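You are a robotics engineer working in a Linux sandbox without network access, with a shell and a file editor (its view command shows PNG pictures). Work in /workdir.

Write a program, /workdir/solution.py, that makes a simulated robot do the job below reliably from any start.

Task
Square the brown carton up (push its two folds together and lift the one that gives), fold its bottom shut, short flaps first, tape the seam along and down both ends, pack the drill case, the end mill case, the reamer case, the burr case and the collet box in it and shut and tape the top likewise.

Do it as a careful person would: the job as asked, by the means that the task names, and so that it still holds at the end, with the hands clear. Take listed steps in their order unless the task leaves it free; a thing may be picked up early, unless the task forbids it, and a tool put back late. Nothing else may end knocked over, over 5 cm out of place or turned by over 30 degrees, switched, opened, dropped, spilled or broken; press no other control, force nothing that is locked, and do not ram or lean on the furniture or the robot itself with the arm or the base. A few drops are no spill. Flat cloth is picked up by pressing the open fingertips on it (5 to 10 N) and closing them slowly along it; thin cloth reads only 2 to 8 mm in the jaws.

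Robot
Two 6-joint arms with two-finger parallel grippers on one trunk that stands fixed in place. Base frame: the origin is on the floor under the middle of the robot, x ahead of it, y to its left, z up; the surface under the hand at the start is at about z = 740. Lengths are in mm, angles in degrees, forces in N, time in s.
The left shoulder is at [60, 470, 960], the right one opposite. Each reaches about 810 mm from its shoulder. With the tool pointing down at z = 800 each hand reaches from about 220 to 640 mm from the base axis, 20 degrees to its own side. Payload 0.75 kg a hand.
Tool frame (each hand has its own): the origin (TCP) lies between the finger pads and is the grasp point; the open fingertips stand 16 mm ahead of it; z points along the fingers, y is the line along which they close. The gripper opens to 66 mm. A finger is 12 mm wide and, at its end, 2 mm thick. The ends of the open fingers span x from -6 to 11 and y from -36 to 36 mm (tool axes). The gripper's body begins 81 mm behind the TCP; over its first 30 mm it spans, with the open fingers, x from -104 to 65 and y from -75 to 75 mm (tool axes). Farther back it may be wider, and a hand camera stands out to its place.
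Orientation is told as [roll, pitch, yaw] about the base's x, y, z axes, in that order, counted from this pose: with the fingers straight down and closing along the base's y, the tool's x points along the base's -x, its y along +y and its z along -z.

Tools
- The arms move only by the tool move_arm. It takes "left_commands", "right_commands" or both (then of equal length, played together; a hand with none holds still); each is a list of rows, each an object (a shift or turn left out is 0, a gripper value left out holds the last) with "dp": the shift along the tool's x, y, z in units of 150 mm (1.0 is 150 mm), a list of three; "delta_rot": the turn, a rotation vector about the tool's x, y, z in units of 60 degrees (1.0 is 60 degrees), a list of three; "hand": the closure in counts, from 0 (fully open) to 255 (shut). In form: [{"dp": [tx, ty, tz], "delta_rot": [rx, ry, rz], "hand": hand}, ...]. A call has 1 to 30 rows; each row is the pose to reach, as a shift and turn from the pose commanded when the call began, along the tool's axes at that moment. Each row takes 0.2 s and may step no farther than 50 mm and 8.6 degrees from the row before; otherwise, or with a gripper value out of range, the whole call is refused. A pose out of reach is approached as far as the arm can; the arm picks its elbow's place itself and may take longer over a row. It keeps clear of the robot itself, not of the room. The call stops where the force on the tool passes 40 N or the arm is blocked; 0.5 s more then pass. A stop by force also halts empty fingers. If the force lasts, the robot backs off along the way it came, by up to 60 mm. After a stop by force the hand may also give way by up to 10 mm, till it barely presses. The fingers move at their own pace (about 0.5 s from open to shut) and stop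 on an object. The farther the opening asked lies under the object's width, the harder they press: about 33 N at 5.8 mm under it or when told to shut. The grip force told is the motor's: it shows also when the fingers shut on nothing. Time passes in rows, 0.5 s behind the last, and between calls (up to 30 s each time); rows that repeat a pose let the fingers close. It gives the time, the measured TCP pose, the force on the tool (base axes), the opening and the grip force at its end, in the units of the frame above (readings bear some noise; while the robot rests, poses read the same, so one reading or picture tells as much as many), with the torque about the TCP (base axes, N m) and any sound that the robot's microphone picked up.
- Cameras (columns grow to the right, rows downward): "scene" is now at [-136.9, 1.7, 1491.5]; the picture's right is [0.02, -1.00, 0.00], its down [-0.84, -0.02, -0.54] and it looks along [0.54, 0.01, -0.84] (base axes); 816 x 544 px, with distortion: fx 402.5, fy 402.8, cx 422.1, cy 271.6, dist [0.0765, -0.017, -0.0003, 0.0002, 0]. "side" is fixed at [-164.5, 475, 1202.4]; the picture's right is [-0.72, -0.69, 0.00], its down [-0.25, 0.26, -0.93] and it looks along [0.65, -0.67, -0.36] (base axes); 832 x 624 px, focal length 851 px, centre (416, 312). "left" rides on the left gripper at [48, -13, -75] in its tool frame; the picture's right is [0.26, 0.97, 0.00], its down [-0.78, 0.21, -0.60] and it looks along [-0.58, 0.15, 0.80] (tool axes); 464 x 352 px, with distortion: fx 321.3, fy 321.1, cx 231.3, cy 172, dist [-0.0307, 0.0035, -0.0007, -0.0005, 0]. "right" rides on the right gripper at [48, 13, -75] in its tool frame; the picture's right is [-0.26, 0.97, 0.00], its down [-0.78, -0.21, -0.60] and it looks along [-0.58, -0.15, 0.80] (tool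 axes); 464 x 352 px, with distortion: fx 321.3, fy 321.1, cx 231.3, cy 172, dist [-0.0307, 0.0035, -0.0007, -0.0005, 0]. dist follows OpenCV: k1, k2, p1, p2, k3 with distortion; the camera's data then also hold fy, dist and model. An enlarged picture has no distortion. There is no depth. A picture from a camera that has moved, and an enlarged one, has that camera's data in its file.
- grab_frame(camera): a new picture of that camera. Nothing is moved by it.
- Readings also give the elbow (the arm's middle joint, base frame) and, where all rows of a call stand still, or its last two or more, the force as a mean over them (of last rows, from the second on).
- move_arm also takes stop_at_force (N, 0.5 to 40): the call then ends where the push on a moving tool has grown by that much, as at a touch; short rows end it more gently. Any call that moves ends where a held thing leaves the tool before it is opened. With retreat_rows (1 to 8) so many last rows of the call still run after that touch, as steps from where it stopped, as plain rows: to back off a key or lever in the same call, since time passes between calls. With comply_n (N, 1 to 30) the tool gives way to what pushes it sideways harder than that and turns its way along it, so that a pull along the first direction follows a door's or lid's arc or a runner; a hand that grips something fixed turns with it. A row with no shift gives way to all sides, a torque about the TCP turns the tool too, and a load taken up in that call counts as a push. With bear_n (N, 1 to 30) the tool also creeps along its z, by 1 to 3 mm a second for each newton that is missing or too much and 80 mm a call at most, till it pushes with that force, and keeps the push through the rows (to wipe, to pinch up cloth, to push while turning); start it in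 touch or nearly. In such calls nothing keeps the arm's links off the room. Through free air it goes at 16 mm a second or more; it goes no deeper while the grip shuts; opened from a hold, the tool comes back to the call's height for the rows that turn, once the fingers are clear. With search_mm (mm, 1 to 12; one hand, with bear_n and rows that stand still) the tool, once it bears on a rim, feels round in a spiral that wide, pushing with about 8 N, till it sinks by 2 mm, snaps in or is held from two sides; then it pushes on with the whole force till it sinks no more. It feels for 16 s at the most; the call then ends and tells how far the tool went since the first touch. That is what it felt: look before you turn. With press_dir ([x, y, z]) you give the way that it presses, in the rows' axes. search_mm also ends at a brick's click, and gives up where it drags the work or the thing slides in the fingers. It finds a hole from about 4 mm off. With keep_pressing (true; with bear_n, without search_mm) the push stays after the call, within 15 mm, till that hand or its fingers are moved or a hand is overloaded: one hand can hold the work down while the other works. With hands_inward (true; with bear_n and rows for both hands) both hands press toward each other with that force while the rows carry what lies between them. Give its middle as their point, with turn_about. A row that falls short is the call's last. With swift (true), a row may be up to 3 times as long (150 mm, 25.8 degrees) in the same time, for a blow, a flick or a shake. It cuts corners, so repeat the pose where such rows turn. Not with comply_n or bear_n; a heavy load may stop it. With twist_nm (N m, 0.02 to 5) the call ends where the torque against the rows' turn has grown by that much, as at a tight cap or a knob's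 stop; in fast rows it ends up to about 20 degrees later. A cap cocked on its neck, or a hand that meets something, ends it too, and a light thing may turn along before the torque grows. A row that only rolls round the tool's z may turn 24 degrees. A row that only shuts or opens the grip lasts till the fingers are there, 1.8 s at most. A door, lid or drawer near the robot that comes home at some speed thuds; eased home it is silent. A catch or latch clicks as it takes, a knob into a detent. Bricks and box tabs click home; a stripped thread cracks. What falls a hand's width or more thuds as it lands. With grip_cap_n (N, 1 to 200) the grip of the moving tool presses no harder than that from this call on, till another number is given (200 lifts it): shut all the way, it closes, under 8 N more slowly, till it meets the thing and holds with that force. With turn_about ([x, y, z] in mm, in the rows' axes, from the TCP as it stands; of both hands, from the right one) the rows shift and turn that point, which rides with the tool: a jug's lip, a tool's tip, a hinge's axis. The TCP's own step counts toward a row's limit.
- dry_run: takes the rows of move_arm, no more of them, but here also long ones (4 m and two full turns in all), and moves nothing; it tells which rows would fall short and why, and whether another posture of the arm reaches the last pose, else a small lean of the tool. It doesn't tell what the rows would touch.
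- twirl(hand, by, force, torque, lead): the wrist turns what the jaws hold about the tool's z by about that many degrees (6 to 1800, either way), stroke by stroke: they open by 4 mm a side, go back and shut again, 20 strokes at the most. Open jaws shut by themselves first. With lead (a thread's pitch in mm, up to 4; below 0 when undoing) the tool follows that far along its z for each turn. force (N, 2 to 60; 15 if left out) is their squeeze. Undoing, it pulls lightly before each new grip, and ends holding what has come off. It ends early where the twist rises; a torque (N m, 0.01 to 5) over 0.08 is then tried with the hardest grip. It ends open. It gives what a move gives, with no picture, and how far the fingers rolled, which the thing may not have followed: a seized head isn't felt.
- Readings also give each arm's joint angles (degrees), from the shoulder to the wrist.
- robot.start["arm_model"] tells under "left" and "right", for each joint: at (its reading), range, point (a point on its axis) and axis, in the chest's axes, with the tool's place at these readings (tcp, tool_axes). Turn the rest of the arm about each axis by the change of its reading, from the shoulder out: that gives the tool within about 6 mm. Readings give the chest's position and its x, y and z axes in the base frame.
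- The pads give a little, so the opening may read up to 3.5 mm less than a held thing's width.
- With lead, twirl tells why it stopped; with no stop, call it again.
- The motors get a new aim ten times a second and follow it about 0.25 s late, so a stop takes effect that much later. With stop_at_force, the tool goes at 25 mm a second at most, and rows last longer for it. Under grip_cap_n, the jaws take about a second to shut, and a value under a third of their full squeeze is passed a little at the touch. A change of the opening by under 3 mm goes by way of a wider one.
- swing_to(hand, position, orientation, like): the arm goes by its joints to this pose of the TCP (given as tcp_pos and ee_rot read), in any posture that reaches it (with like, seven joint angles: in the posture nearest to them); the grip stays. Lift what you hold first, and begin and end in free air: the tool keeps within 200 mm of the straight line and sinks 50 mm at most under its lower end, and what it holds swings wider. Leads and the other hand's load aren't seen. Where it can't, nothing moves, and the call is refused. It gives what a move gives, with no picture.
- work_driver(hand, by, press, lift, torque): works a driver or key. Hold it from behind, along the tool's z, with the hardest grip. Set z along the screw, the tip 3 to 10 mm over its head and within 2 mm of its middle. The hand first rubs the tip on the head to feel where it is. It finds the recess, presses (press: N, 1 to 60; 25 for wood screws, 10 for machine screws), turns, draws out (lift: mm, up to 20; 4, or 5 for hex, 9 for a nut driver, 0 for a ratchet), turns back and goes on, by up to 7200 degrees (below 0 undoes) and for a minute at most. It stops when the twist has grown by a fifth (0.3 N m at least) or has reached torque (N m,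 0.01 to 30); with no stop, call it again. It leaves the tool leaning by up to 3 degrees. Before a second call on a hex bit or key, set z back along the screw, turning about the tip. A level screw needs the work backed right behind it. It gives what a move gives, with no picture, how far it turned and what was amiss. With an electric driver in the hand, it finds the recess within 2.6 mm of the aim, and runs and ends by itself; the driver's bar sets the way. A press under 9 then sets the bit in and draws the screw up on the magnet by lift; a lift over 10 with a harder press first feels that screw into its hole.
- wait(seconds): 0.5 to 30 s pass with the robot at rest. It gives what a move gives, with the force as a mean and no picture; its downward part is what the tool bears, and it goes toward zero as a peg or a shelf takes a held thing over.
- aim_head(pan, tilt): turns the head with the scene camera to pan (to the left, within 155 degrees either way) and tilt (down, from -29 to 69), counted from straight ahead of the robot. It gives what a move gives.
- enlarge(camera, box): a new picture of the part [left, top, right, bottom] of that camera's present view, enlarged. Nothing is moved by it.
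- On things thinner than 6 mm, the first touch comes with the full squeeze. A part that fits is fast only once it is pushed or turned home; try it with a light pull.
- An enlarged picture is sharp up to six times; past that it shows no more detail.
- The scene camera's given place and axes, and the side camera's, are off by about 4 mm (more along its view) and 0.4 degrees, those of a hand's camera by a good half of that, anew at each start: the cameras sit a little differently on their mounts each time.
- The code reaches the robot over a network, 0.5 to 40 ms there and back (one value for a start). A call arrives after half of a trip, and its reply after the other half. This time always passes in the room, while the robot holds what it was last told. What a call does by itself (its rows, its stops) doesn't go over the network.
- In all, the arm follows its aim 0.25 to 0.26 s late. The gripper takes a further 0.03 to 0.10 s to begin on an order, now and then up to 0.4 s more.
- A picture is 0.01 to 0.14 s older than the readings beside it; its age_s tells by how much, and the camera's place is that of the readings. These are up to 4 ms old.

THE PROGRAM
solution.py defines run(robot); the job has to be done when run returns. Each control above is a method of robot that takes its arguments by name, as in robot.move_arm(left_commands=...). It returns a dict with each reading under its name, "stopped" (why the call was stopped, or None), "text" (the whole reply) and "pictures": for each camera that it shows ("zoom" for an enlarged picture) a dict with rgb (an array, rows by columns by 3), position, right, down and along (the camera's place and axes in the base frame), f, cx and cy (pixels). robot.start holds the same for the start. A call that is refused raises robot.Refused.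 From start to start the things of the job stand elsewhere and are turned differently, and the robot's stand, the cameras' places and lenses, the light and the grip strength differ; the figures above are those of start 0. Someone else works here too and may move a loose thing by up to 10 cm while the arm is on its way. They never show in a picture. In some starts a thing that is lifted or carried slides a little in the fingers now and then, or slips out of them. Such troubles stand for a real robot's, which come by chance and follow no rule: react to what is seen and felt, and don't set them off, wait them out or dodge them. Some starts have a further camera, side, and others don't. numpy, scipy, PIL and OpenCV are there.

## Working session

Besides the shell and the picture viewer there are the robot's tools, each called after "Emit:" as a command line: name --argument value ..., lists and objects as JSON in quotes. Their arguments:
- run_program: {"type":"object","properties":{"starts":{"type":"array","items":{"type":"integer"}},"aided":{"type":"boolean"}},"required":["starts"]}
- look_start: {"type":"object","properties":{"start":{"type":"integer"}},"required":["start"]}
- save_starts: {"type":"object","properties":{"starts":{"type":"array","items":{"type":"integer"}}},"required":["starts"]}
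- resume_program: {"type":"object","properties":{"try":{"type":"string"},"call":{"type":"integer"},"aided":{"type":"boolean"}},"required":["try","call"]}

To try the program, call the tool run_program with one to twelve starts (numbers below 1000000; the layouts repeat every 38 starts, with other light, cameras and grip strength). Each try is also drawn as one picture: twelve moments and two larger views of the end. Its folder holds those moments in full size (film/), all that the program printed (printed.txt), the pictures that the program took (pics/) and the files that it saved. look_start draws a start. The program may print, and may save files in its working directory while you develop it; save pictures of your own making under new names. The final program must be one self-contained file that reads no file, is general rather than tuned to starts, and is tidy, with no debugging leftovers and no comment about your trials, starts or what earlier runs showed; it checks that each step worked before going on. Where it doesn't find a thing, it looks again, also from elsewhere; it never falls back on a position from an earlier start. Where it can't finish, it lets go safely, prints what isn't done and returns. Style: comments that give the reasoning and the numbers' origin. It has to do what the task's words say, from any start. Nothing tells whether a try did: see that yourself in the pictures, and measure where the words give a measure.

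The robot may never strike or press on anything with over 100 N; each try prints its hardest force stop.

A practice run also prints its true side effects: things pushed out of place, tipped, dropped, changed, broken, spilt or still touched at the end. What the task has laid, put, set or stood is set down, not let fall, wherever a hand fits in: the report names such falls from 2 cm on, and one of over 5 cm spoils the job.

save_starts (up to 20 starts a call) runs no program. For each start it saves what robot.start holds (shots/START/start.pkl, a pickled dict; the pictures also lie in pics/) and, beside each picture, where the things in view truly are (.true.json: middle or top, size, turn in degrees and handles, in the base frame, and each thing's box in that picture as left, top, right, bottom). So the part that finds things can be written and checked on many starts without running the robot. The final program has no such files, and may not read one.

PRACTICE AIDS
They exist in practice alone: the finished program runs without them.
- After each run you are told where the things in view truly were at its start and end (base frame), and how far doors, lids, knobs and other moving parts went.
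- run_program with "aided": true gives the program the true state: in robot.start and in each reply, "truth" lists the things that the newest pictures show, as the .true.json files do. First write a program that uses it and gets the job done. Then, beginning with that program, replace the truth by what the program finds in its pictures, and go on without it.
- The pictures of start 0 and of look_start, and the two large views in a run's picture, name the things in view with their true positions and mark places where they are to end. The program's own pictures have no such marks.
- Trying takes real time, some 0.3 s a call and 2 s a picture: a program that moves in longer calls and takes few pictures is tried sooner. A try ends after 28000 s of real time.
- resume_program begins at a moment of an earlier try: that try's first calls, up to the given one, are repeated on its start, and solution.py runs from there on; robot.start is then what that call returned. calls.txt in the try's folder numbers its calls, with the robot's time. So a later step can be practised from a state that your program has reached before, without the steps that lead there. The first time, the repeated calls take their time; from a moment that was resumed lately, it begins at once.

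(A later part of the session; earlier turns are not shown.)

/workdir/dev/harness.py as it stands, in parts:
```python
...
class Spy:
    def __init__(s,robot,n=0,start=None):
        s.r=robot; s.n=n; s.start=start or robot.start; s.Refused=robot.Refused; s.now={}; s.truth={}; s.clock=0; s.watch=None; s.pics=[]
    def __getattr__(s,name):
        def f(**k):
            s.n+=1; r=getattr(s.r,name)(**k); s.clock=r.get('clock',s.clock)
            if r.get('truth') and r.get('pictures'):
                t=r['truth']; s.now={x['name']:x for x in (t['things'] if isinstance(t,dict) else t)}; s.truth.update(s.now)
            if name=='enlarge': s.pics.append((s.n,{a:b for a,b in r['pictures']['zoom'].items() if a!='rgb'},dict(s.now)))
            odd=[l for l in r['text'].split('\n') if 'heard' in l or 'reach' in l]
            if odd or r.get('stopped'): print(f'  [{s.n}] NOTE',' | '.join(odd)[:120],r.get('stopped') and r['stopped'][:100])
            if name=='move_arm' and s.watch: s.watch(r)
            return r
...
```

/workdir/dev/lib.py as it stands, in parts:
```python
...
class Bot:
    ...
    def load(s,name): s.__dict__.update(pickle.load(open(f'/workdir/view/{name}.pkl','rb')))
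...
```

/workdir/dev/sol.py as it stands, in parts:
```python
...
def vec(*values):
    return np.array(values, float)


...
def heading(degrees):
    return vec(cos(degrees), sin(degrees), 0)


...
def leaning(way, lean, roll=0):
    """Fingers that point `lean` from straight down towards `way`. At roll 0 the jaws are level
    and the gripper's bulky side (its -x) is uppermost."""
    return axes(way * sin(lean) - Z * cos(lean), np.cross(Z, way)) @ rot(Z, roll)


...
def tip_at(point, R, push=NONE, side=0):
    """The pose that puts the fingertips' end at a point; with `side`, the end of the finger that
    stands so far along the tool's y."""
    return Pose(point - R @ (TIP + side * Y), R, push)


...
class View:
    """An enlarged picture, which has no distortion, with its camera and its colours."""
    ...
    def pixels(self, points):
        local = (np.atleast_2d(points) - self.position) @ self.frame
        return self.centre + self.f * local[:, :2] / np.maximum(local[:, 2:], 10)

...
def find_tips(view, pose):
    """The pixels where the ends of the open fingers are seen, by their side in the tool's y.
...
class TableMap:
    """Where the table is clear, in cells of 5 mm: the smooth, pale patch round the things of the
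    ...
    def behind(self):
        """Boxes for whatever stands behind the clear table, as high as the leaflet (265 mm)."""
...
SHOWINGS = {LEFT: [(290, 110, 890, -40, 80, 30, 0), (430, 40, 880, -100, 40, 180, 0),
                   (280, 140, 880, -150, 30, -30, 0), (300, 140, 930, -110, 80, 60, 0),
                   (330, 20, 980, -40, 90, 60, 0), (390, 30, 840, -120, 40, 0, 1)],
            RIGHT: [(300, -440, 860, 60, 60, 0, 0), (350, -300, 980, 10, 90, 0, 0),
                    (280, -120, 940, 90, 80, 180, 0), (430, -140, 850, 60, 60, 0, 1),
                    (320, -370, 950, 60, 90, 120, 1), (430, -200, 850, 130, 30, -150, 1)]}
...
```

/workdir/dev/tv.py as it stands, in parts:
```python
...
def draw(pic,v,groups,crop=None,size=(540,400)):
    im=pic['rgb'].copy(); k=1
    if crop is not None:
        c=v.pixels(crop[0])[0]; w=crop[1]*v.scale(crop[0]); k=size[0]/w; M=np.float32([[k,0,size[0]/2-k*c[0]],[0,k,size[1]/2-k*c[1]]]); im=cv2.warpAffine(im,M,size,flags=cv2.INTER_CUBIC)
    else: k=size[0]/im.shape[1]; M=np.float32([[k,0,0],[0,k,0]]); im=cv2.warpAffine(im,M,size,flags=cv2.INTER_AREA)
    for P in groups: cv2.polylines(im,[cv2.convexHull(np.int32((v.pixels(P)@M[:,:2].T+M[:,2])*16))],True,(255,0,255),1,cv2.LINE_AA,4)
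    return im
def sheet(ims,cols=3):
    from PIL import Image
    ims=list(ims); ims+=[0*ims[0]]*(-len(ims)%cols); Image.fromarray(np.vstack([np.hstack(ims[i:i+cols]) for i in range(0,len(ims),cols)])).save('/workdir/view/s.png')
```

Emit:
run_program --starts '[16,25,20]' --aided true

```text
start 16: the program ran to its end; ended at 108 s after 38 calls; force stops 0; side effects: none; picture: runs/046_start16/film.png
truly, at the start (base frame, mm): drill case middle [339.0, 3.0, 751.0], turned -29.0 degrees; brown carton inside top [317.0, -241.0, 818.0], turned -98.0 degrees; end mill case middle [390.0, 116.0, 752.0], turned 20.0 degrees; reamer case middle [473.0, -60.0, 753.0], turned -60.0 degrees; burr case middle [575.0, 49.0, 750.0], turned -95.0 degrees; collet box middle [511.0, 161.0, 764.0], turned -57.0 degrees; brown carton left wall middle [362.0, -222.0, 748.0], turned to 2.0 degrees (shut 90.0, open 0.0); brown carton left bottom flap middle [281.0, -211.0, 748.0], turned to 0.0 degrees (shut 90.0, open 0.0); brown carton left top flap middle [444.0, -234.0, 748.0], turned to 0.0 degrees (shut 90.0, open 0.0); brown carton front bottom flap middle [273.0, -235.0, 742.0], turned to 0.0 degrees (shut 90.0, open 0.0); brown carton front top flap middle [444.0, -259.0, 742.0], turned to 0.0 degrees (shut 90.0, open 0.0); brown carton back wall middle [339.0, -396.0, 751.0], turned to 178.0 degrees (shut 90.0, open 0.0); brown carton back bottom flap middle [253.0, -384.0, 751.0], turned to 0.0 degrees (shut 90.0, open 0.0); brown carton back top flap middle [424.0, -407.0, 751.0], turned to 0.0 degrees (shut 90.0, open 0.0); brown carton right wall middle [335.0, -421.0, 744.0], turned to 2.0 degrees (shut 90.0, open 0.0); brown carton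 right bottom flap middle [253.0, -409.0, 744.0], turned to -0.0 degrees (shut 90.0, open 0.0)
truly, at the end (base frame, mm): brown carton middle [359.0, -247.0, 742.0], turned -98.0 degrees; drill case middle [339.0, 3.0, 751.0], turned -29.0 degrees; brown carton inside top [317.0, -241.0, 818.0], turned -98.0 degrees; end mill case middle [390.0, 116.0, 752.0], turned 20.0 degrees; reamer case middle [473.0, -60.0, 753.0], turned -60.0 degrees; burr case middle [575.0, 49.0, 750.0], turned -95.0 degrees; collet box middle [511.0, 161.0, 764.0], turned -57.0 degrees; brown carton back top flap middle [424.0, -407.0, 751.0], turned to 0.0 degrees (shut 90.0, open 0.0); brown carton right top flap middle [417.0, -432.0, 744.0], turned to -0.0 degrees (shut 90.0, open 0.0); blue tape gun middle [447.0, -574.0, 769.0], turned -2.0 degrees; brown carton back wall middle [339.0, -396.0, 751.0], turned to 178.0 degrees (shut 90.0, open 0.0); brown carton right wall middle [335.0, -421.0, 744.0], turned to 2.0 degrees (shut 90.0, open 0.0); brown carton back bottom flap middle [253.0, -384.0, 751.0], turned to 0.0 degrees (shut 90.0, open 0.0); brown carton right bottom flap middle [253.0, -409.0, 744.0], turned to -0.0 degrees (shut 90.0, open 0.0); brown carton front top flap middle [444.0, -259.0, 742.0], turned to 0.0 degrees (shut 90.0, open 0.0); brown carton left top flap middle [444.0, -234.0, 748.0], turned to 0.0 degrees (shut 90.0, open 0.0)
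truly, parts that move: brown carton left wall turns from 90 (shut) to 0 (open) degrees: 2 at the start, 2 to 2 on the way, 2 at the end; brown carton left bottom flap turns from 90 (shut) to 0 (open) degrees: 0 at the start, 0 to 0 on the way, 0 at the end; brown carton left top flap turns from 90 (shut) to 0 (open) degrees: 0 at the start, 0 to 0 on the way, 0 at the end; brown carton front bottom flap turns from 90 (shut) to 0 (open) degrees: 0 at the start, 0 to 0 on the way, 0 at the end; brown carton front top flap turns from 90 (shut) to 0 (open) degrees: 0 at the start, 0 to 0 on the way, 0 at the end; brown carton back wall turns from 90 (shut) to 0 (open) degrees: 178 at the start, 178 to 178 on the way, 178 at the end; brown carton back bottom flap turns from 90 (shut) to 0 (open) degrees: 0 at the start, 0 to 0 on the way, 0 at the end; brown carton back top flap turns from 90 (shut) to 0 (open) degrees: 0 at the start, 0 to 0 on the way, 0 at the end

start 25: the program ran to its end; ended at 109 s after 38 calls; force stops 0; side effects: none; picture: runs/046_start25/film.png
truly, at the start (base frame, mm): brown carton middle [410.0, -272.0, 742.0], turned -63.0 degrees; drill case middle [365.0, -93.0, 751.0], turned 2.0 degrees; brown carton inside top [373.0, -291.0, 818.0], turned -63.0 degrees; end mill case middle [362.0, 71.0, 752.0], turned 120.0 degrees; reamer case middle [638.0, -217.0, 753.0], turned 80.0 degrees; burr case middle [477.0, -64.0, 750.0], turned -117.0 degrees; collet box middle [502.0, 147.0, 764.0], turned 133.0 degrees; brown carton back bottom flap middle [401.0, -444.0, 751.0], turned to 0.0 degrees (shut 90.0, open 0.0); brown carton front bottom flap middle [333.0, -310.0, 742.0], turned to 0.0 degrees (shut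 90.0, open 0.0); brown carton left bottom flap middle [325.0, -286.0, 748.0], turned to 0.0 degrees (shut 90.0, open 0.0); brown carton right bottom flap middle [415.0, -465.0, 744.0], turned to -0.0 degrees (shut 90.0, open 0.0); brown carton back wall middle [478.0, -406.0, 751.0], turned to 178.0 degrees (shut 90.0, open 0.0); brown carton left wall middle [399.0, -249.0, 748.0], turned to 2.0 degrees (shut 90.0, open 0.0); brown carton right wall middle [489.0, -428.0, 744.0], turned to 2.0 degrees (shut 90.0, open 0.0); brown carton left top flap middle [473.0, -212.0, 748.0], turned to 0.0 degrees (shut 90.0, open 0.0); brown carton back top flap middle [555.0, -367.0, 751.0], turned to 0.0 degrees (shut 90.0, open 0.0)
truly, at the end (base frame, mm): brown carton middle [410.0, -272.0, 742.0], turned -63.0 degrees; drill case middle [365.0, -93.0, 751.0], turned 2.0 degrees; brown carton inside top [373.0, -291.0, 818.0], turned -63.0 degrees; end mill case middle [362.0, 71.0, 752.0], turned 120.0 degrees; reamer case middle [638.0, -217.0, 753.0], turned 80.0 degrees; burr case middle [477.0, -64.0, 750.0], turned -117.0 degrees; collet box middle [502.0, 147.0, 764.0], turned 133.0 degrees; brown carton back bottom flap middle [401.0, -444.0, 751.0], turned to 0.0 degrees (shut 90.0, open 0.0); brown carton back wall middle [478.0, -406.0, 751.0], turned to 178.0 degrees (shut 90.0, open 0.0); brown carton right bottom flap middle [415.0, -465.0, 744.0], turned to -0.0 degrees (shut 90.0, open 0.0); brown carton right wall middle [489.0, -428.0, 744.0], turned to 2.0 degrees (shut 90.0, open 0.0); brown carton back top flap middle [555.0, -367.0, 751.0], turned to 0.0 degrees (shut 90.0, open 0.0); brown carton right top flap middle [563.0, -391.0, 744.0],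 turned to -0.0 degrees (shut 90.0, open 0.0); brown carton front bottom flap middle [333.0, -310.0, 742.0], turned to 0.0 degrees (shut 90.0, open 0.0); brown carton left bottom flap middle [325.0, -286.0, 748.0], turned to 0.0 degrees (shut 90.0, open 0.0); brown carton left wall middle [399.0, -249.0, 748.0], turned to 2.0 degrees (shut 90.0, open 0.0)
truly, parts that move: brown carton back bottom flap turns from 90 (shut) to 0 (open) degrees: 0 at the start, 0 to 0 on the way, 0 at the end; brown carton front bottom flap turns from 90 (shut) to 0 (open) degrees: 0 at the start, 0 to 0 on the way, 0 at the end; brown carton left bottom flap turns from 90 (shut) to 0 (open) degrees: 0 at the start, 0 to 0 on the way, 0 at the end; brown carton right bottom flap turns from 90 (shut) to 0 (open) degrees: -0 at the start, -0 to -0 on the way, -0 at the end; brown carton back wall turns from 90 (shut) to 0 (open) degrees: 178 at the start, 178 to 178 on the way, 178 at the end; brown carton left wall turns from 90 (shut) to 0 (open) degrees: 2 at the start, 2 to 2 on the way, 2 at the end; brown carton right wall turns from 90 (shut) to 0 (open) degrees: 2 at the start, 2 to 2 on the way, 2 at the end; brown carton left top flap turns from 90 (shut) to 0 (open) degrees: 0 at the start, 0 to 0 on the way, 0 at the end

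start 20: the program ran to its end; ended at 109 s after 38 calls; force stops 0; side effects: none; picture: runs/046_start20/film.png
truly, at the start (base frame, mm): brown carton middle [437.0, -156.0, 742.0], turned -130.0 degrees; drill case middle [482.0, 215.0, 751.0], turned 62.0 degrees; brown carton inside top [405.0, -129.0, 818.0], turned -130.0 degrees; end mill case middle [334.0, 293.0, 752.0], turned 94.0 degrees; reamer case middle [476.0, 65.0, 753.0], turned -154.0 degrees; burr case middle [322.0, 144.0, 750.0], turned -131.0 degrees; collet box middle [603.0, 226.0, 764.0], turned 64.0 degrees; brown carton left bottom flap middle [390.0, -84.0, 748.0], turned to 0.0 degrees (shut 90.0, open 0.0); brown carton front bottom flap middle [371.0, -100.0, 742.0], turned to 0.0 degrees (shut 90.0, open 0.0); brown carton left wall middle [453.0, -137.0, 748.0], turned to 2.0 degrees (shut 90.0, open 0.0); brown carton back bottom flap middle [274.0, -215.0, 751.0], turned to 0.0 degrees (shut 90.0, open 0.0); brown carton right bottom flap middle [261.0, -237.0, 744.0], turned to -0.0 degrees (shut 90.0, open 0.0); brown carton back wall middle [340.0, -271.0, 751.0], turned to 178.0 degrees (shut 90.0, open 0.0); brown carton left top flap middle [516.0, -190.0, 748.0], turned to 0.0 degrees (shut 90.0, open 0.0); brown carton front top flap middle [503.0, -211.0, 742.0], turned to 0.0 degrees (shut 90.0, open 0.0); brown carton back top flap middle [406.0, -326.0, 751.0], turned to 0.0 degrees (shut 90.0, open 0.0)
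truly, at the end (base frame, mm): brown carton middle [437.0, -156.0, 742.0], turned -130.0 degrees; drill case middle [482.0, 215.0, 751.0], turned 62.0 degrees; brown carton inside top [405.0, -129.0, 818.0], turned -130.0 degrees; end mill case middle [334.0, 293.0, 752.0], turned 94.0 degrees; reamer case middle [476.0, 65.0, 753.0], turned -154.0 degrees; burr case middle [322.0, 144.0, 750.0], turned -131.0 degrees; collet box middle [603.0, 226.0, 764.0], turned 64.0 degrees; blue tape gun middle [449.0, -524.0, 769.0], turned 14.0 degrees; brown carton back top flap middle [406.0, -326.0, 751.0], turned to 0.0 degrees (shut 90.0, open 0.0); brown carton back wall middle [340.0, -271.0, 751.0], turned to 178.0 degrees (shut 90.0, open 0.0)
truly, parts that move: brown carton left bottom flap turns from 90 (shut) to 0 (open) degrees: 0 at the start, 0 to 0 on the way, 0 at the end; brown carton front bottom flap turns from 90 (shut) to 0 (open) degrees: 0 at the start, 0 to 0 on the way, 0 at the end; brown carton left wall turns from 90 (shut) to 0 (open) degrees: 2 at the start, 2 to 2 on the way, 2 at the end; brown carton back bottom flap turns from 90 (shut) to 0 (open) degrees: 0 at the start, 0 to 0 on the way, 0 at the end; brown carton right bottom flap turns from 90 (shut) to 0 (open) degrees: -0 at the start, -0 to -0 on the way, -0 at the end; brown carton back wall turns from 90 (shut) to 0 (open) degrees: 178 at the start, 178 to 178 on the way, 178 at the end; brown carton left top flap turns from 90 (shut) to 0 (open) degrees: 0 at the start, 0 to 0 on the way, 0 at the end; brown carton front top flap turns from 90 (shut) to 0 (open) degrees: 0 at the start, 0 to 0 on the way, 0 at the end
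```

```bash
cd /workdir; cat runs/046*/log.txt; cat > dev/t1.py <<'EOF'
from tv import *
ims=[]
for f in sorted(glob.glob('runs/046*/map.pkl')):
    (v,_),th=pickle.load(open(f,'rb')); M=TableMap(v,th); im=np.uint8(np.clip(v.level*170,0,255))[...,None].repeat(3,2)
    for i,j in np.argwhere(M.table[::2,::2]): cv2.circle(im,np.int32(v.pixels(vec(200+10*i,-800+10*j,740))[0]).tolist(),1,(0,200,0),-1)
    for b in M.behind(): cv2.circle(im,np.int32(v.pixels(b.middle-200*X)[0]).tolist(),3,(255,0,0),-1)
    ims.append(cv2.resize(im,(810,540))[80:440])
sheet(ims,2)
EOF
python3 dev/t1.py
```

```text
[1.3 0.2 8.8 0.6 0.5 0.2 0.9 0.7 0.4 0.3 1.6 1.8 2.6 7.3 0.3 0.6 0.9 1.  0.4 0.4 1.4 1.6 1.  0.7]
[-2.8 -1.6 -4.  -4.8  2.7  0.1] [array([ 0.1, -0.1,  0.2, -0.4,  0.2, -2.4]), array([-0.7, -0.3,  0.2,  2.6,  1. ,  1.9])] 99.0
drill case [337.1   5.8 151.2] [-1.9  2.8  0.2]
end mill case [386.9 118.7  19.8] [-3.1  2.7 -0.2]
reamer case [470.  -56.4 119.9] [-3.   3.6 -0.1]
burr case [570.3  50.8  85. ] [-4.7  1.8  0. ]
collet box [508.5 163.3  27.9] [-2.5  2.3 -5.1]
[ 345.8 -319.8  -96.7] (array([-2.9,  1.8]), np.float64(1.06624066001892))
[ 440.2 -567.    -1.9] [-6.8  7.   0.1]
[0.8 0.2 1.7 7.3 0.  0.2 1.1 0.5 0.4 0.3 9.9 1.8 1.9 2.5 0.6 0.8 1.5 1.6 3.3 6.4 8.1 1.5 1.6 2.8]
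[ 5.  -3.9  9.9 -1.4  8.7  8.2] [array([ 0.1, -0. ,  0.3,  2.9, -2.3,  0. ]), array([-0.8,  0.1,  1.2,  0.8,  0.5, -0.6])] 99.9
drill case [478.7 205.5  61.3] [-3.3 -9.5 -0.7]
end mill case [334.  286.2  92.2] [ 0.  -6.8 -1.8]
reamer case [470.6  56.8  25.5] [-5.4 -8.2 -0.5]
burr case [318.8 138.2  48.7] [-3.2 -5.8 -0.3]
collet box [598.3 214.3  63.3] [ -4.7 -11.7  -0.7]
[ 379.1 -218.7 -130.2] (array([-9.5, -5.1]), np.float64(-0.08107821515631031))
[ 427.6 -523.8   13.2] [-21.4   0.2  -0.8]
[1.1 1.1 0.5 0.5 0.3 2.1 1.6 0.4 0.4 0.2 4.8 2.2 0.8 8.5 0.1 1.2 3.7 2.7 0.6 0.3 3.  0.2 1.6 0.6]
[-1.1 -1.8  1.1 -1.5  0.7 -3.3] [array([-0.7, -0.1,  0.6,  1.7, -2. ,  5.4]), array([-1.6, -0. , -0.3,  3. ,  1.8,  1.4])] 100.9
drill case [366.3 -93.5   1.3] [ 1.3 -0.5 -0.7]
end mill case [364.2  69.7 119.8] [ 2.2 -1.3 -0.2]
reamer case [ 638.6 -219.1   78.7] [ 0.6 -2.1 -1.3]
burr case [478.1 -65.1  61.8] [ 1.1 -1.1 -1.2]
collet box [503.9 144.1 131.4] [ 1.9 -2.9 -1.6]
[ 444.7 -340.5  -62.9] (array([ 0.6, -1.9]), np.float64(0.4323190223447497))
[ 476.1 -705.9    4.3] [-6.9  4.1 -0.7]
```

View /workdir/view/s.png

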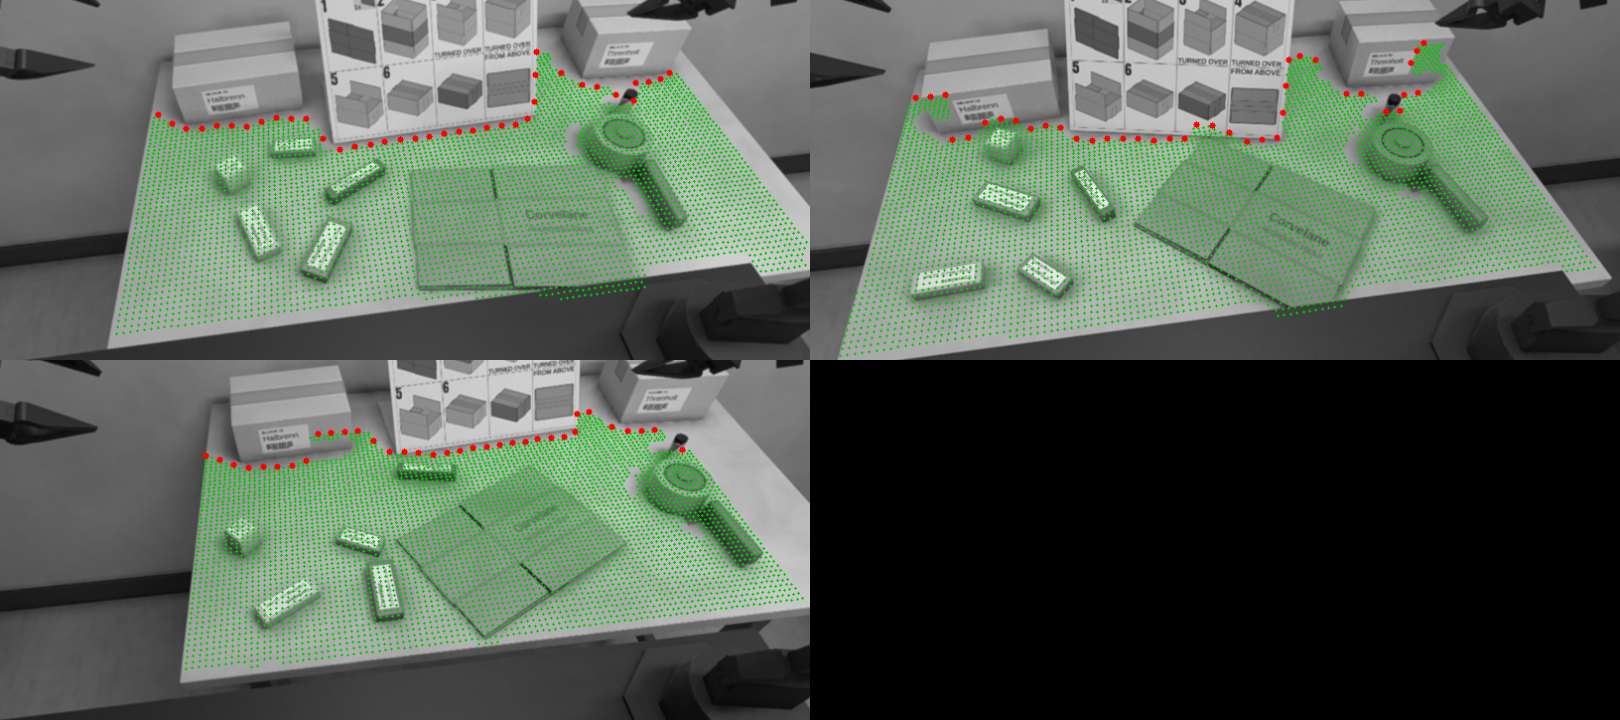

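```bash
cd /workdir; rm view/s.png; sed -i "s/if name=='enlarge': s.pics.append((s.n,{a:b for a,b in r\['pictures'\]\['zoom'\].items() if a!='rgb'},dict(s.now)))/if 'left_tcp_pos' in r: s.q={h:np.delete(r[h+'_joint angles'],2) for h in HANDS}\n            if name=='enlarge': s.pics.append((s.n,{a:b for a,b in r['pictures']['zoom'].items() if a!='rgb'},dict(s.now),s.q))/; s/s.watch=None; s.pics=\[\]/s.watch=None; s.pics=[]; s.q=None/" dev/harness.py; cat >> dev/tv.py <<'EOF'
def runpics(d):
    from PIL import Image
    d=glob.glob(f'/workdir/runs/{d}')[0]; o=[]
    for n,pic,*rest in pickle.load(open(d+'/pics.pkl','rb')):
        f=glob.glob(d+'/pics/%03d_zoom.png'%n)
        if f: pic['rgb']=np.array(Image.open(f[0]).convert('RGB')); o.append((n,pic,*rest))
    return o
EOF
cat > dev/t1.py <<'EOF'
from tv import *
ims=[]
for r in ('046_start20','046_start25'):
  o=runpics(r); w=View(o[0][1]).white
  for k,(n,pic,*_) in enumerate(o[1:13]):
    h=HANDS[k%2]; x,y,z,way,lean,roll,b=SHOWINGS[h][k//2]; P=tip_at(vec(x,y,z),leaning(heading(way),lean,roll)); v=View(pic,w)
    pic['rgb']=pic['rgb'].copy()
    for u in find_tips(v,P).values(): cv2.circle(pic['rgb'],np.int32(u).tolist(),6,(255,0,255),2)
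    ims.append(draw(pic,v,[],(vec(x,y,z),170),(266,220)))
sheet(ims,6)
EOF
python3 dev/t1.py
```

```text
(no output)
```

View /workdir/view/s.png

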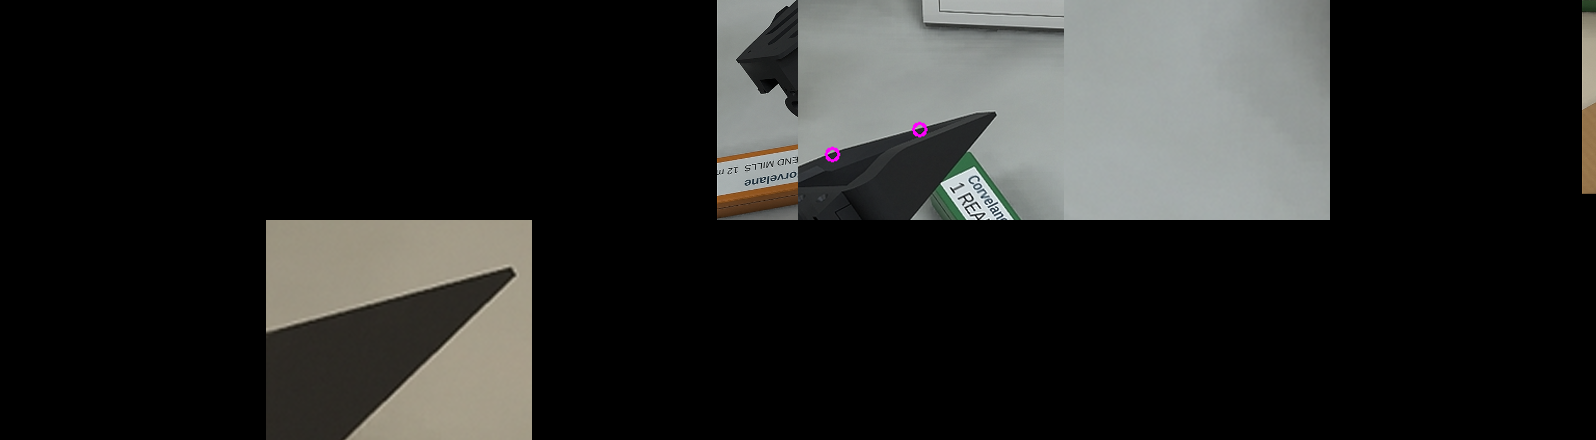

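```bash
cd /workdir; rm view/s.png; ls runs/046_start20/pics | head -12 | tr '\n' ' '; head -12 runs/046_start20/calls.txt | cut -c1-100; python3 - <<'EOF'
s=open('dev/tv.py').read()
a=s.index("    for n,pic,*rest in pickle")
s=s[:a]+'''    fs=sorted(glob.glob(d+'/pics/*_zoom.png'),key=lambda f:int(f.split('/')[-1].split('_')[0])); recs=pickle.load(open(d+'/pics.pkl','rb'))
    for f,(n,pic,*rest) in zip(fs[len(fs)-len(recs):],recs): pic['rgb']=np.array(Image.open(f).convert('RGB')); o.append((n,pic,*rest))
    return o
'''
open('dev/tv.py','w').write(s)
EOF
python3 dev/t1.py
```

```text
000_left.json 000_left.png 000_right.json 000_right.png 000_scene.json 000_scene.png 000_side.json 000_side.png 003_scene.json 003_scene.png 004_zoom.json 004_zoom.png 1 3.5 s move_arm
2 4.6 s aim_head
3 4.6 s grab_frame
4 4.7 s enlarge
5 11.5 s move_arm
6 15.6 s move_arm
7 15.7 s enlarge
8 16.0 s enlarge
9 23.1 s move_arm
10 29.1 s move_arm
11 34.1 s move_arm
12 34.1 s enlarge
```

View /workdir/view/s.png

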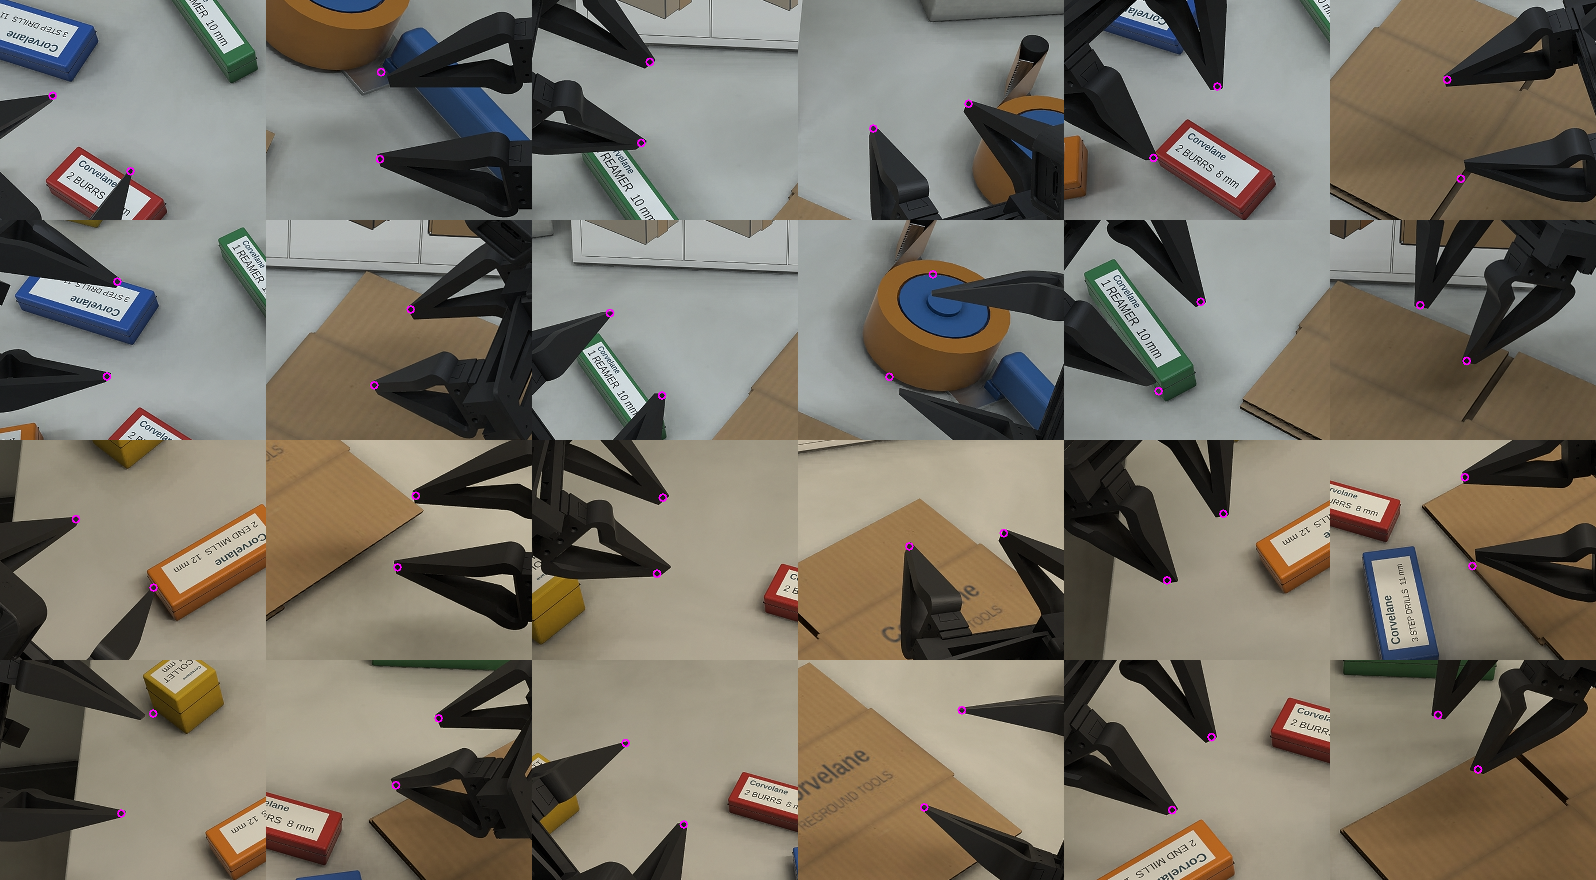

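```bash
cd /workdir; ls; ls dev src; wc -l src/*.py dev/*.py; cat src/a_model.py
```

```text
dev
pics
runs
shots
solution.py
src
start0
tools
view
dev:
__pycache__
build.py
col.py
fake.py
harness.py
job.py
kin.py
lib.py
ortho.py
plan.py
q.sh
sheet.py
sol.py
t1.py
t2.py
t3.py
t4.py
t5.py
tg.py
tv.py
vis.py

src:
a_model.py
b_arms.py
c_vision.py
d_eyes.py
   226 src/a_model.py
   201 src/b_arms.py
   377 src/c_vision.py
   116 src/d_eyes.py
     3 dev/build.py
    24 dev/col.py
    17 dev/fake.py
    44 dev/harness.py
   351 dev/job.py
    64 dev/kin.py
   194 dev/lib.py
    12 dev/ortho.py
    13 dev/plan.py
    14 dev/sheet.py
   920 dev/sol.py
    10 dev/t1.py
     9 dev/t2.py
    23 dev/t3.py
    44 dev/t4.py
    40 dev/t5.py
     6 dev/tg.py
    43 dev/tv.py
    47 dev/vis.py
  2798 total
"""Square, fold, tape, pack and seal the brown carton.

The carton is too light to stay put under one hand, so every fold is made by both hands pushing
against each other. The joints are soft, so each pose carries the push that is expected there, and
the command is set beyond the pose by as much as the joints will give. Things are found by fitting
the outline of a small model to their colour in the picture.

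Lengths are in mm, angles in degrees and forces in N, in the base frame unless a comment says
otherwise. On the carton, `along` runs with the seam towards the left hand's end, and `across`
runs at right angles to it towards the long wall that is nearer the robot.
"""
from collections import namedtuple
from copy import copy

import cv2
import numpy as np
from scipy.optimize import least_squares, minimize
from scipy.spatial.transform import Rotation


class Trouble(Exception):
    """A step did not work; the message tells what was seen or felt."""


# ---------------------------------------------------------------------------------------------
# Geometry

X, Y, Z = np.eye(3)
NONE = np.zeros(3)
TABLE = 740.0                               # height of the table top
DOWN = np.diag([-1.0, 1.0, -1.0])           # the tool's axes at roll = pitch = yaw = 0

# A tool pose: TCP, axes, and the force (optionally also the torque, N m) that it is to exert.
Pose = namedtuple('Pose', 'p R push', defaults=[NONE])


def vec(*values):
    return np.array(values, float)


def unit(v):
    return v / np.linalg.norm(v)


def sin(degrees):
    return np.sin(np.radians(degrees))


def cos(degrees):
    return np.cos(np.radians(degrees))


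def heading(degrees):
    return vec(cos(degrees), sin(degrees), 0)


def azimuth(v):
    return np.degrees(np.arctan2(v[1], v[0]))


def wrap(degrees, period=360):
    return (degrees + period / 2) % period - period / 2


def rot(axis, degrees):
    x, y, z = unit(axis)
    K = np.array([[0, -z, y], [z, 0, -x], [-y, x, 0]])
    return np.eye(3) + sin(degrees) * K + (1 - cos(degrees)) * K @ K


def turn_between(R0, R1):
    """The rotation vector, in degrees about the axes of R0, that leads to R1."""
    return Rotation.from_matrix(R0.T @ R1).as_rotvec(degrees=True)


def axes(z, y):
    """Tool axes with the fingers along z, closing as nearly along y as they can."""
    z = unit(z)
    x = unit(np.cross(y, z))
    return np.column_stack([x, np.cross(z, x), z])


def leaning(way, lean, roll=0):
    """Fingers that point `lean` from straight down towards `way`. At roll 0 the jaws are level
    and the gripper's bulky side (its -x) is uppermost."""
    return axes(way * sin(lean) - Z * cos(lean), np.cross(Z, way)) @ rot(Z, roll)


TIP = vec(3, 0, 16)                         # the end of the shut fingers, in the tool's axes


def tip_at(point, R, push=NONE, side=0):
    """The pose that puts the fingertips' end at a point; with `side`, the end of the finger that
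    stands so far along the tool's y."""
    return Pose(point - R @ (TIP + side * Y), R, push)


def tip_of(pose, side=0):
    return pose.p + pose.R @ (TIP + side * Y)


def shifted(pose, by):
    return Pose(pose.p + by, pose.R)


def between(a, b, step, turn):
    """How many rows a straight move takes."""
    return max(1, int(np.ceil(max(np.linalg.norm(b.p - a.p) / step,
                                  np.linalg.norm(turn_between(a.R, b.R)) / turn) - 1e-6)))


def blend(a, b, rows):
    """The poses of a straight move from a to b, without a itself."""
    turn = turn_between(a.R, b.R)
    first, last = (np.r_[pose.push, NONE][:6] for pose in (a, b))
    return [Pose(a.p + k * (b.p - a.p),
                 a.R @ Rotation.from_rotvec(k * turn, degrees=True).as_matrix(),
                 first + k * (last - first)) for k in np.arange(1, rows + 1) / rows]


# ---------------------------------------------------------------------------------------------
# The arms' model. Lengths and ranges are those of robot.start['arm_model']; the right arm is the
# left one mirrored.

LEFT, RIGHT = HANDS = ('left', 'right')
MIRROR = {LEFT: -1, RIGHT: 1}
SHOULDER = {LEFT: vec(60, 470, 960), RIGHT: vec(60, -470, 960)}
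UPPER_ARM, FOREARM, HAND_LENGTH = vec(60, 0, 300), 300.0, 200.0
RANGES = np.array([[-175, 175], [-104, 70], [2, 178], [-175, 175], [-105, 126], [-175, 175]])

# Joint stiffness (N m per radian) and the lag from friction (degrees), fitted to the difference
# between commanded and read joint angles.
STIFFNESS = vec(78, 265, 227, 45, 80, 20)
FRICTION_LAG = vec(0.12, 0.45, 0.38, 0.17, 0.1, 0.1)


def chain(hand, q):
    """The tool's pose at joint angles q, and the Jacobian (m and radians)."""
    s = MIRROR[hand]
    waist = rot(Z, s * q[0])
    fore = waist @ rot(Y, q[1] + q[2])
    rolled = fore @ rot(Z, s * q[3])
    R = rolled @ rot(Y, q[4]) @ rot(Z, s * q[5])
    elbow = SHOULDER[hand] + waist @ rot(Y, q[1]) @ UPPER_ARM
    wrist = elbow + FOREARM * fore[:, 2]
    p = wrist + HAND_LENGTH * R[:, 2]
    spin = np.array([s * Z, waist[:, 1], waist[:, 1], s * fore[:, 2], rolled[:, 1], s * R[:, 2]])
    lever = (p - np.array([SHOULDER[hand], SHOULDER[hand], elbow, wrist, wrist, wrist])) / 1000
    return Pose(p, R), np.hstack([np.cross(spin, lever), spin]).T


def postures(hand, pose):
    """Joint angles for a pose with the wrist bent down and with it bent up, and the reach that
    is left over (mm)."""
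    s = MIRROR[hand]
    wrist = pose.p - HAND_LENGTH * pose.R[:, 2] - SHOULDER[hand]
    upper, distance = np.linalg.norm(UPPER_ARM), np.linalg.norm(wrist)
    crook = np.degrees(np.arctan2(UPPER_ARM[0], UPPER_ARM[2]))
    bend = np.arccos(np.clip((distance ** 2 - upper ** 2 - FOREARM ** 2) / (2 * upper * FOREARM),
                             -1, 1))
    lift = (np.arctan2(np.hypot(*wrist[:2]), wrist[2])
            - np.arctan2(FOREARM * np.sin(bend), upper + FOREARM * np.cos(bend)))
    arm = [s * azimuth(wrist), np.degrees(lift) - crook, np.degrees(bend) + crook]
    M = (rot(Z, s * arm[0]) @ rot(Y, arm[1] + arm[2])).T @ pose.R
    pitch = np.degrees(np.arccos(np.clip(M[2, 2], -1, 1)))
    first, last = s * azimuth(M[:, 2]), s * azimuth([-M[2, 0], M[2, 1]])
    return ([vec(*arm, first, pitch, last), vec(*arm, wrap(first + 180), -pitch, wrap(last + 180))],
            upper + FOREARM - distance)


def nearest_posture(hand, pose, q):
    """The joint angles for a pose that lie nearest q, and their margin to the arm's limits."""
    both, spare = postures(hand, pose)
    best = min(both, key=lambda option: np.abs(option - q).sum())
    return best, min(spare, (best - RANGES[:, 0]).min(), (RANGES[:, 1] - best).min())


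def margin(hand, poses, q):
    """The least margin (mm or degrees) along straight moves through poses, beginning at q. A
    joint that would have to jump, as near the wrist's singularity, counts against it."""
    least = nearest_posture(hand, poses[0], q)[1]
    for a, b in zip(poses, poses[1:]):
        for pose in blend(a, b, between(a, b, 25, 5)):
            following, spare = nearest_posture(hand, pose, q)
            least, q = min(least, spare, 30 - np.abs(following - q).max()), following
    return least


def droop(q, J):
    """How far the joints sink under the arm's own weight (degrees), fitted like STIFFNESS."""
    fore = sin(q[1] + q[2])
    return vec(0, 0.15 + 1.05 * sin(q[1] + 11.3) + 0.45 * fore - J[2, 4], 0.8 * fore - 0.35,
               -3.5 * J[2, 3], -J[2, 4], 0)


def lattice(xs, ys, zs, pitch=14):
    sides = [np.linspace(a, b, int(abs(b - a) / pitch) + 2) for a, b in (xs, ys, zs)]
    return np.stack(np.meshgrid(*sides), -1).reshape(-1, 3)


def finger_points(opening, length=70):
    """Corners of the fingers' cross-sections in the tool's axes: 10 mm by 2 mm at the end, and
    growing at 18 degrees on the edges and 21 degrees on the backs."""
    return np.array([TIP + (i * (5 + 0.32 * back), j * (opening / 2 + 2 + 0.38 * back), -back)
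                     for back in range(0, length + 1, 10) for i in (-1, 0, 1) for j in (-1, 1)])


# The rest of the gripper in the tool's axes: finger rail, camera, mount and wrist.
BODY = np.vstack([lattice((-30, 30), (-75, 75), (-75, -100)),
                  lattice((40, 65), (-26, 26), (-70, -90)),
                  lattice((-40, -110), (-22, 22), (-100, -150)),
                  lattice((-28, 28), (-28, 28), (-100, -225), 30)])

# An obstacle: middle, axes and half sizes.
Box = namedtuple('Box', 'middle axes half')
PLATE = Box(vec(-20, 0, 783), np.eye(3), vec(200, 700, 50))     # the deck that bears the arms


def clearance(points, boxes):
    """The least distance from points to boxes; below 0 inside one."""
    least = np.inf
    for box in boxes:
        out = np.abs((points - box.middle) @ box.axes) - box.half
        least = min(least, (np.linalg.norm(np.maximum(out, 0), axis=1)
                            + np.minimum(out.max(1), 0)).min())
    return least
```

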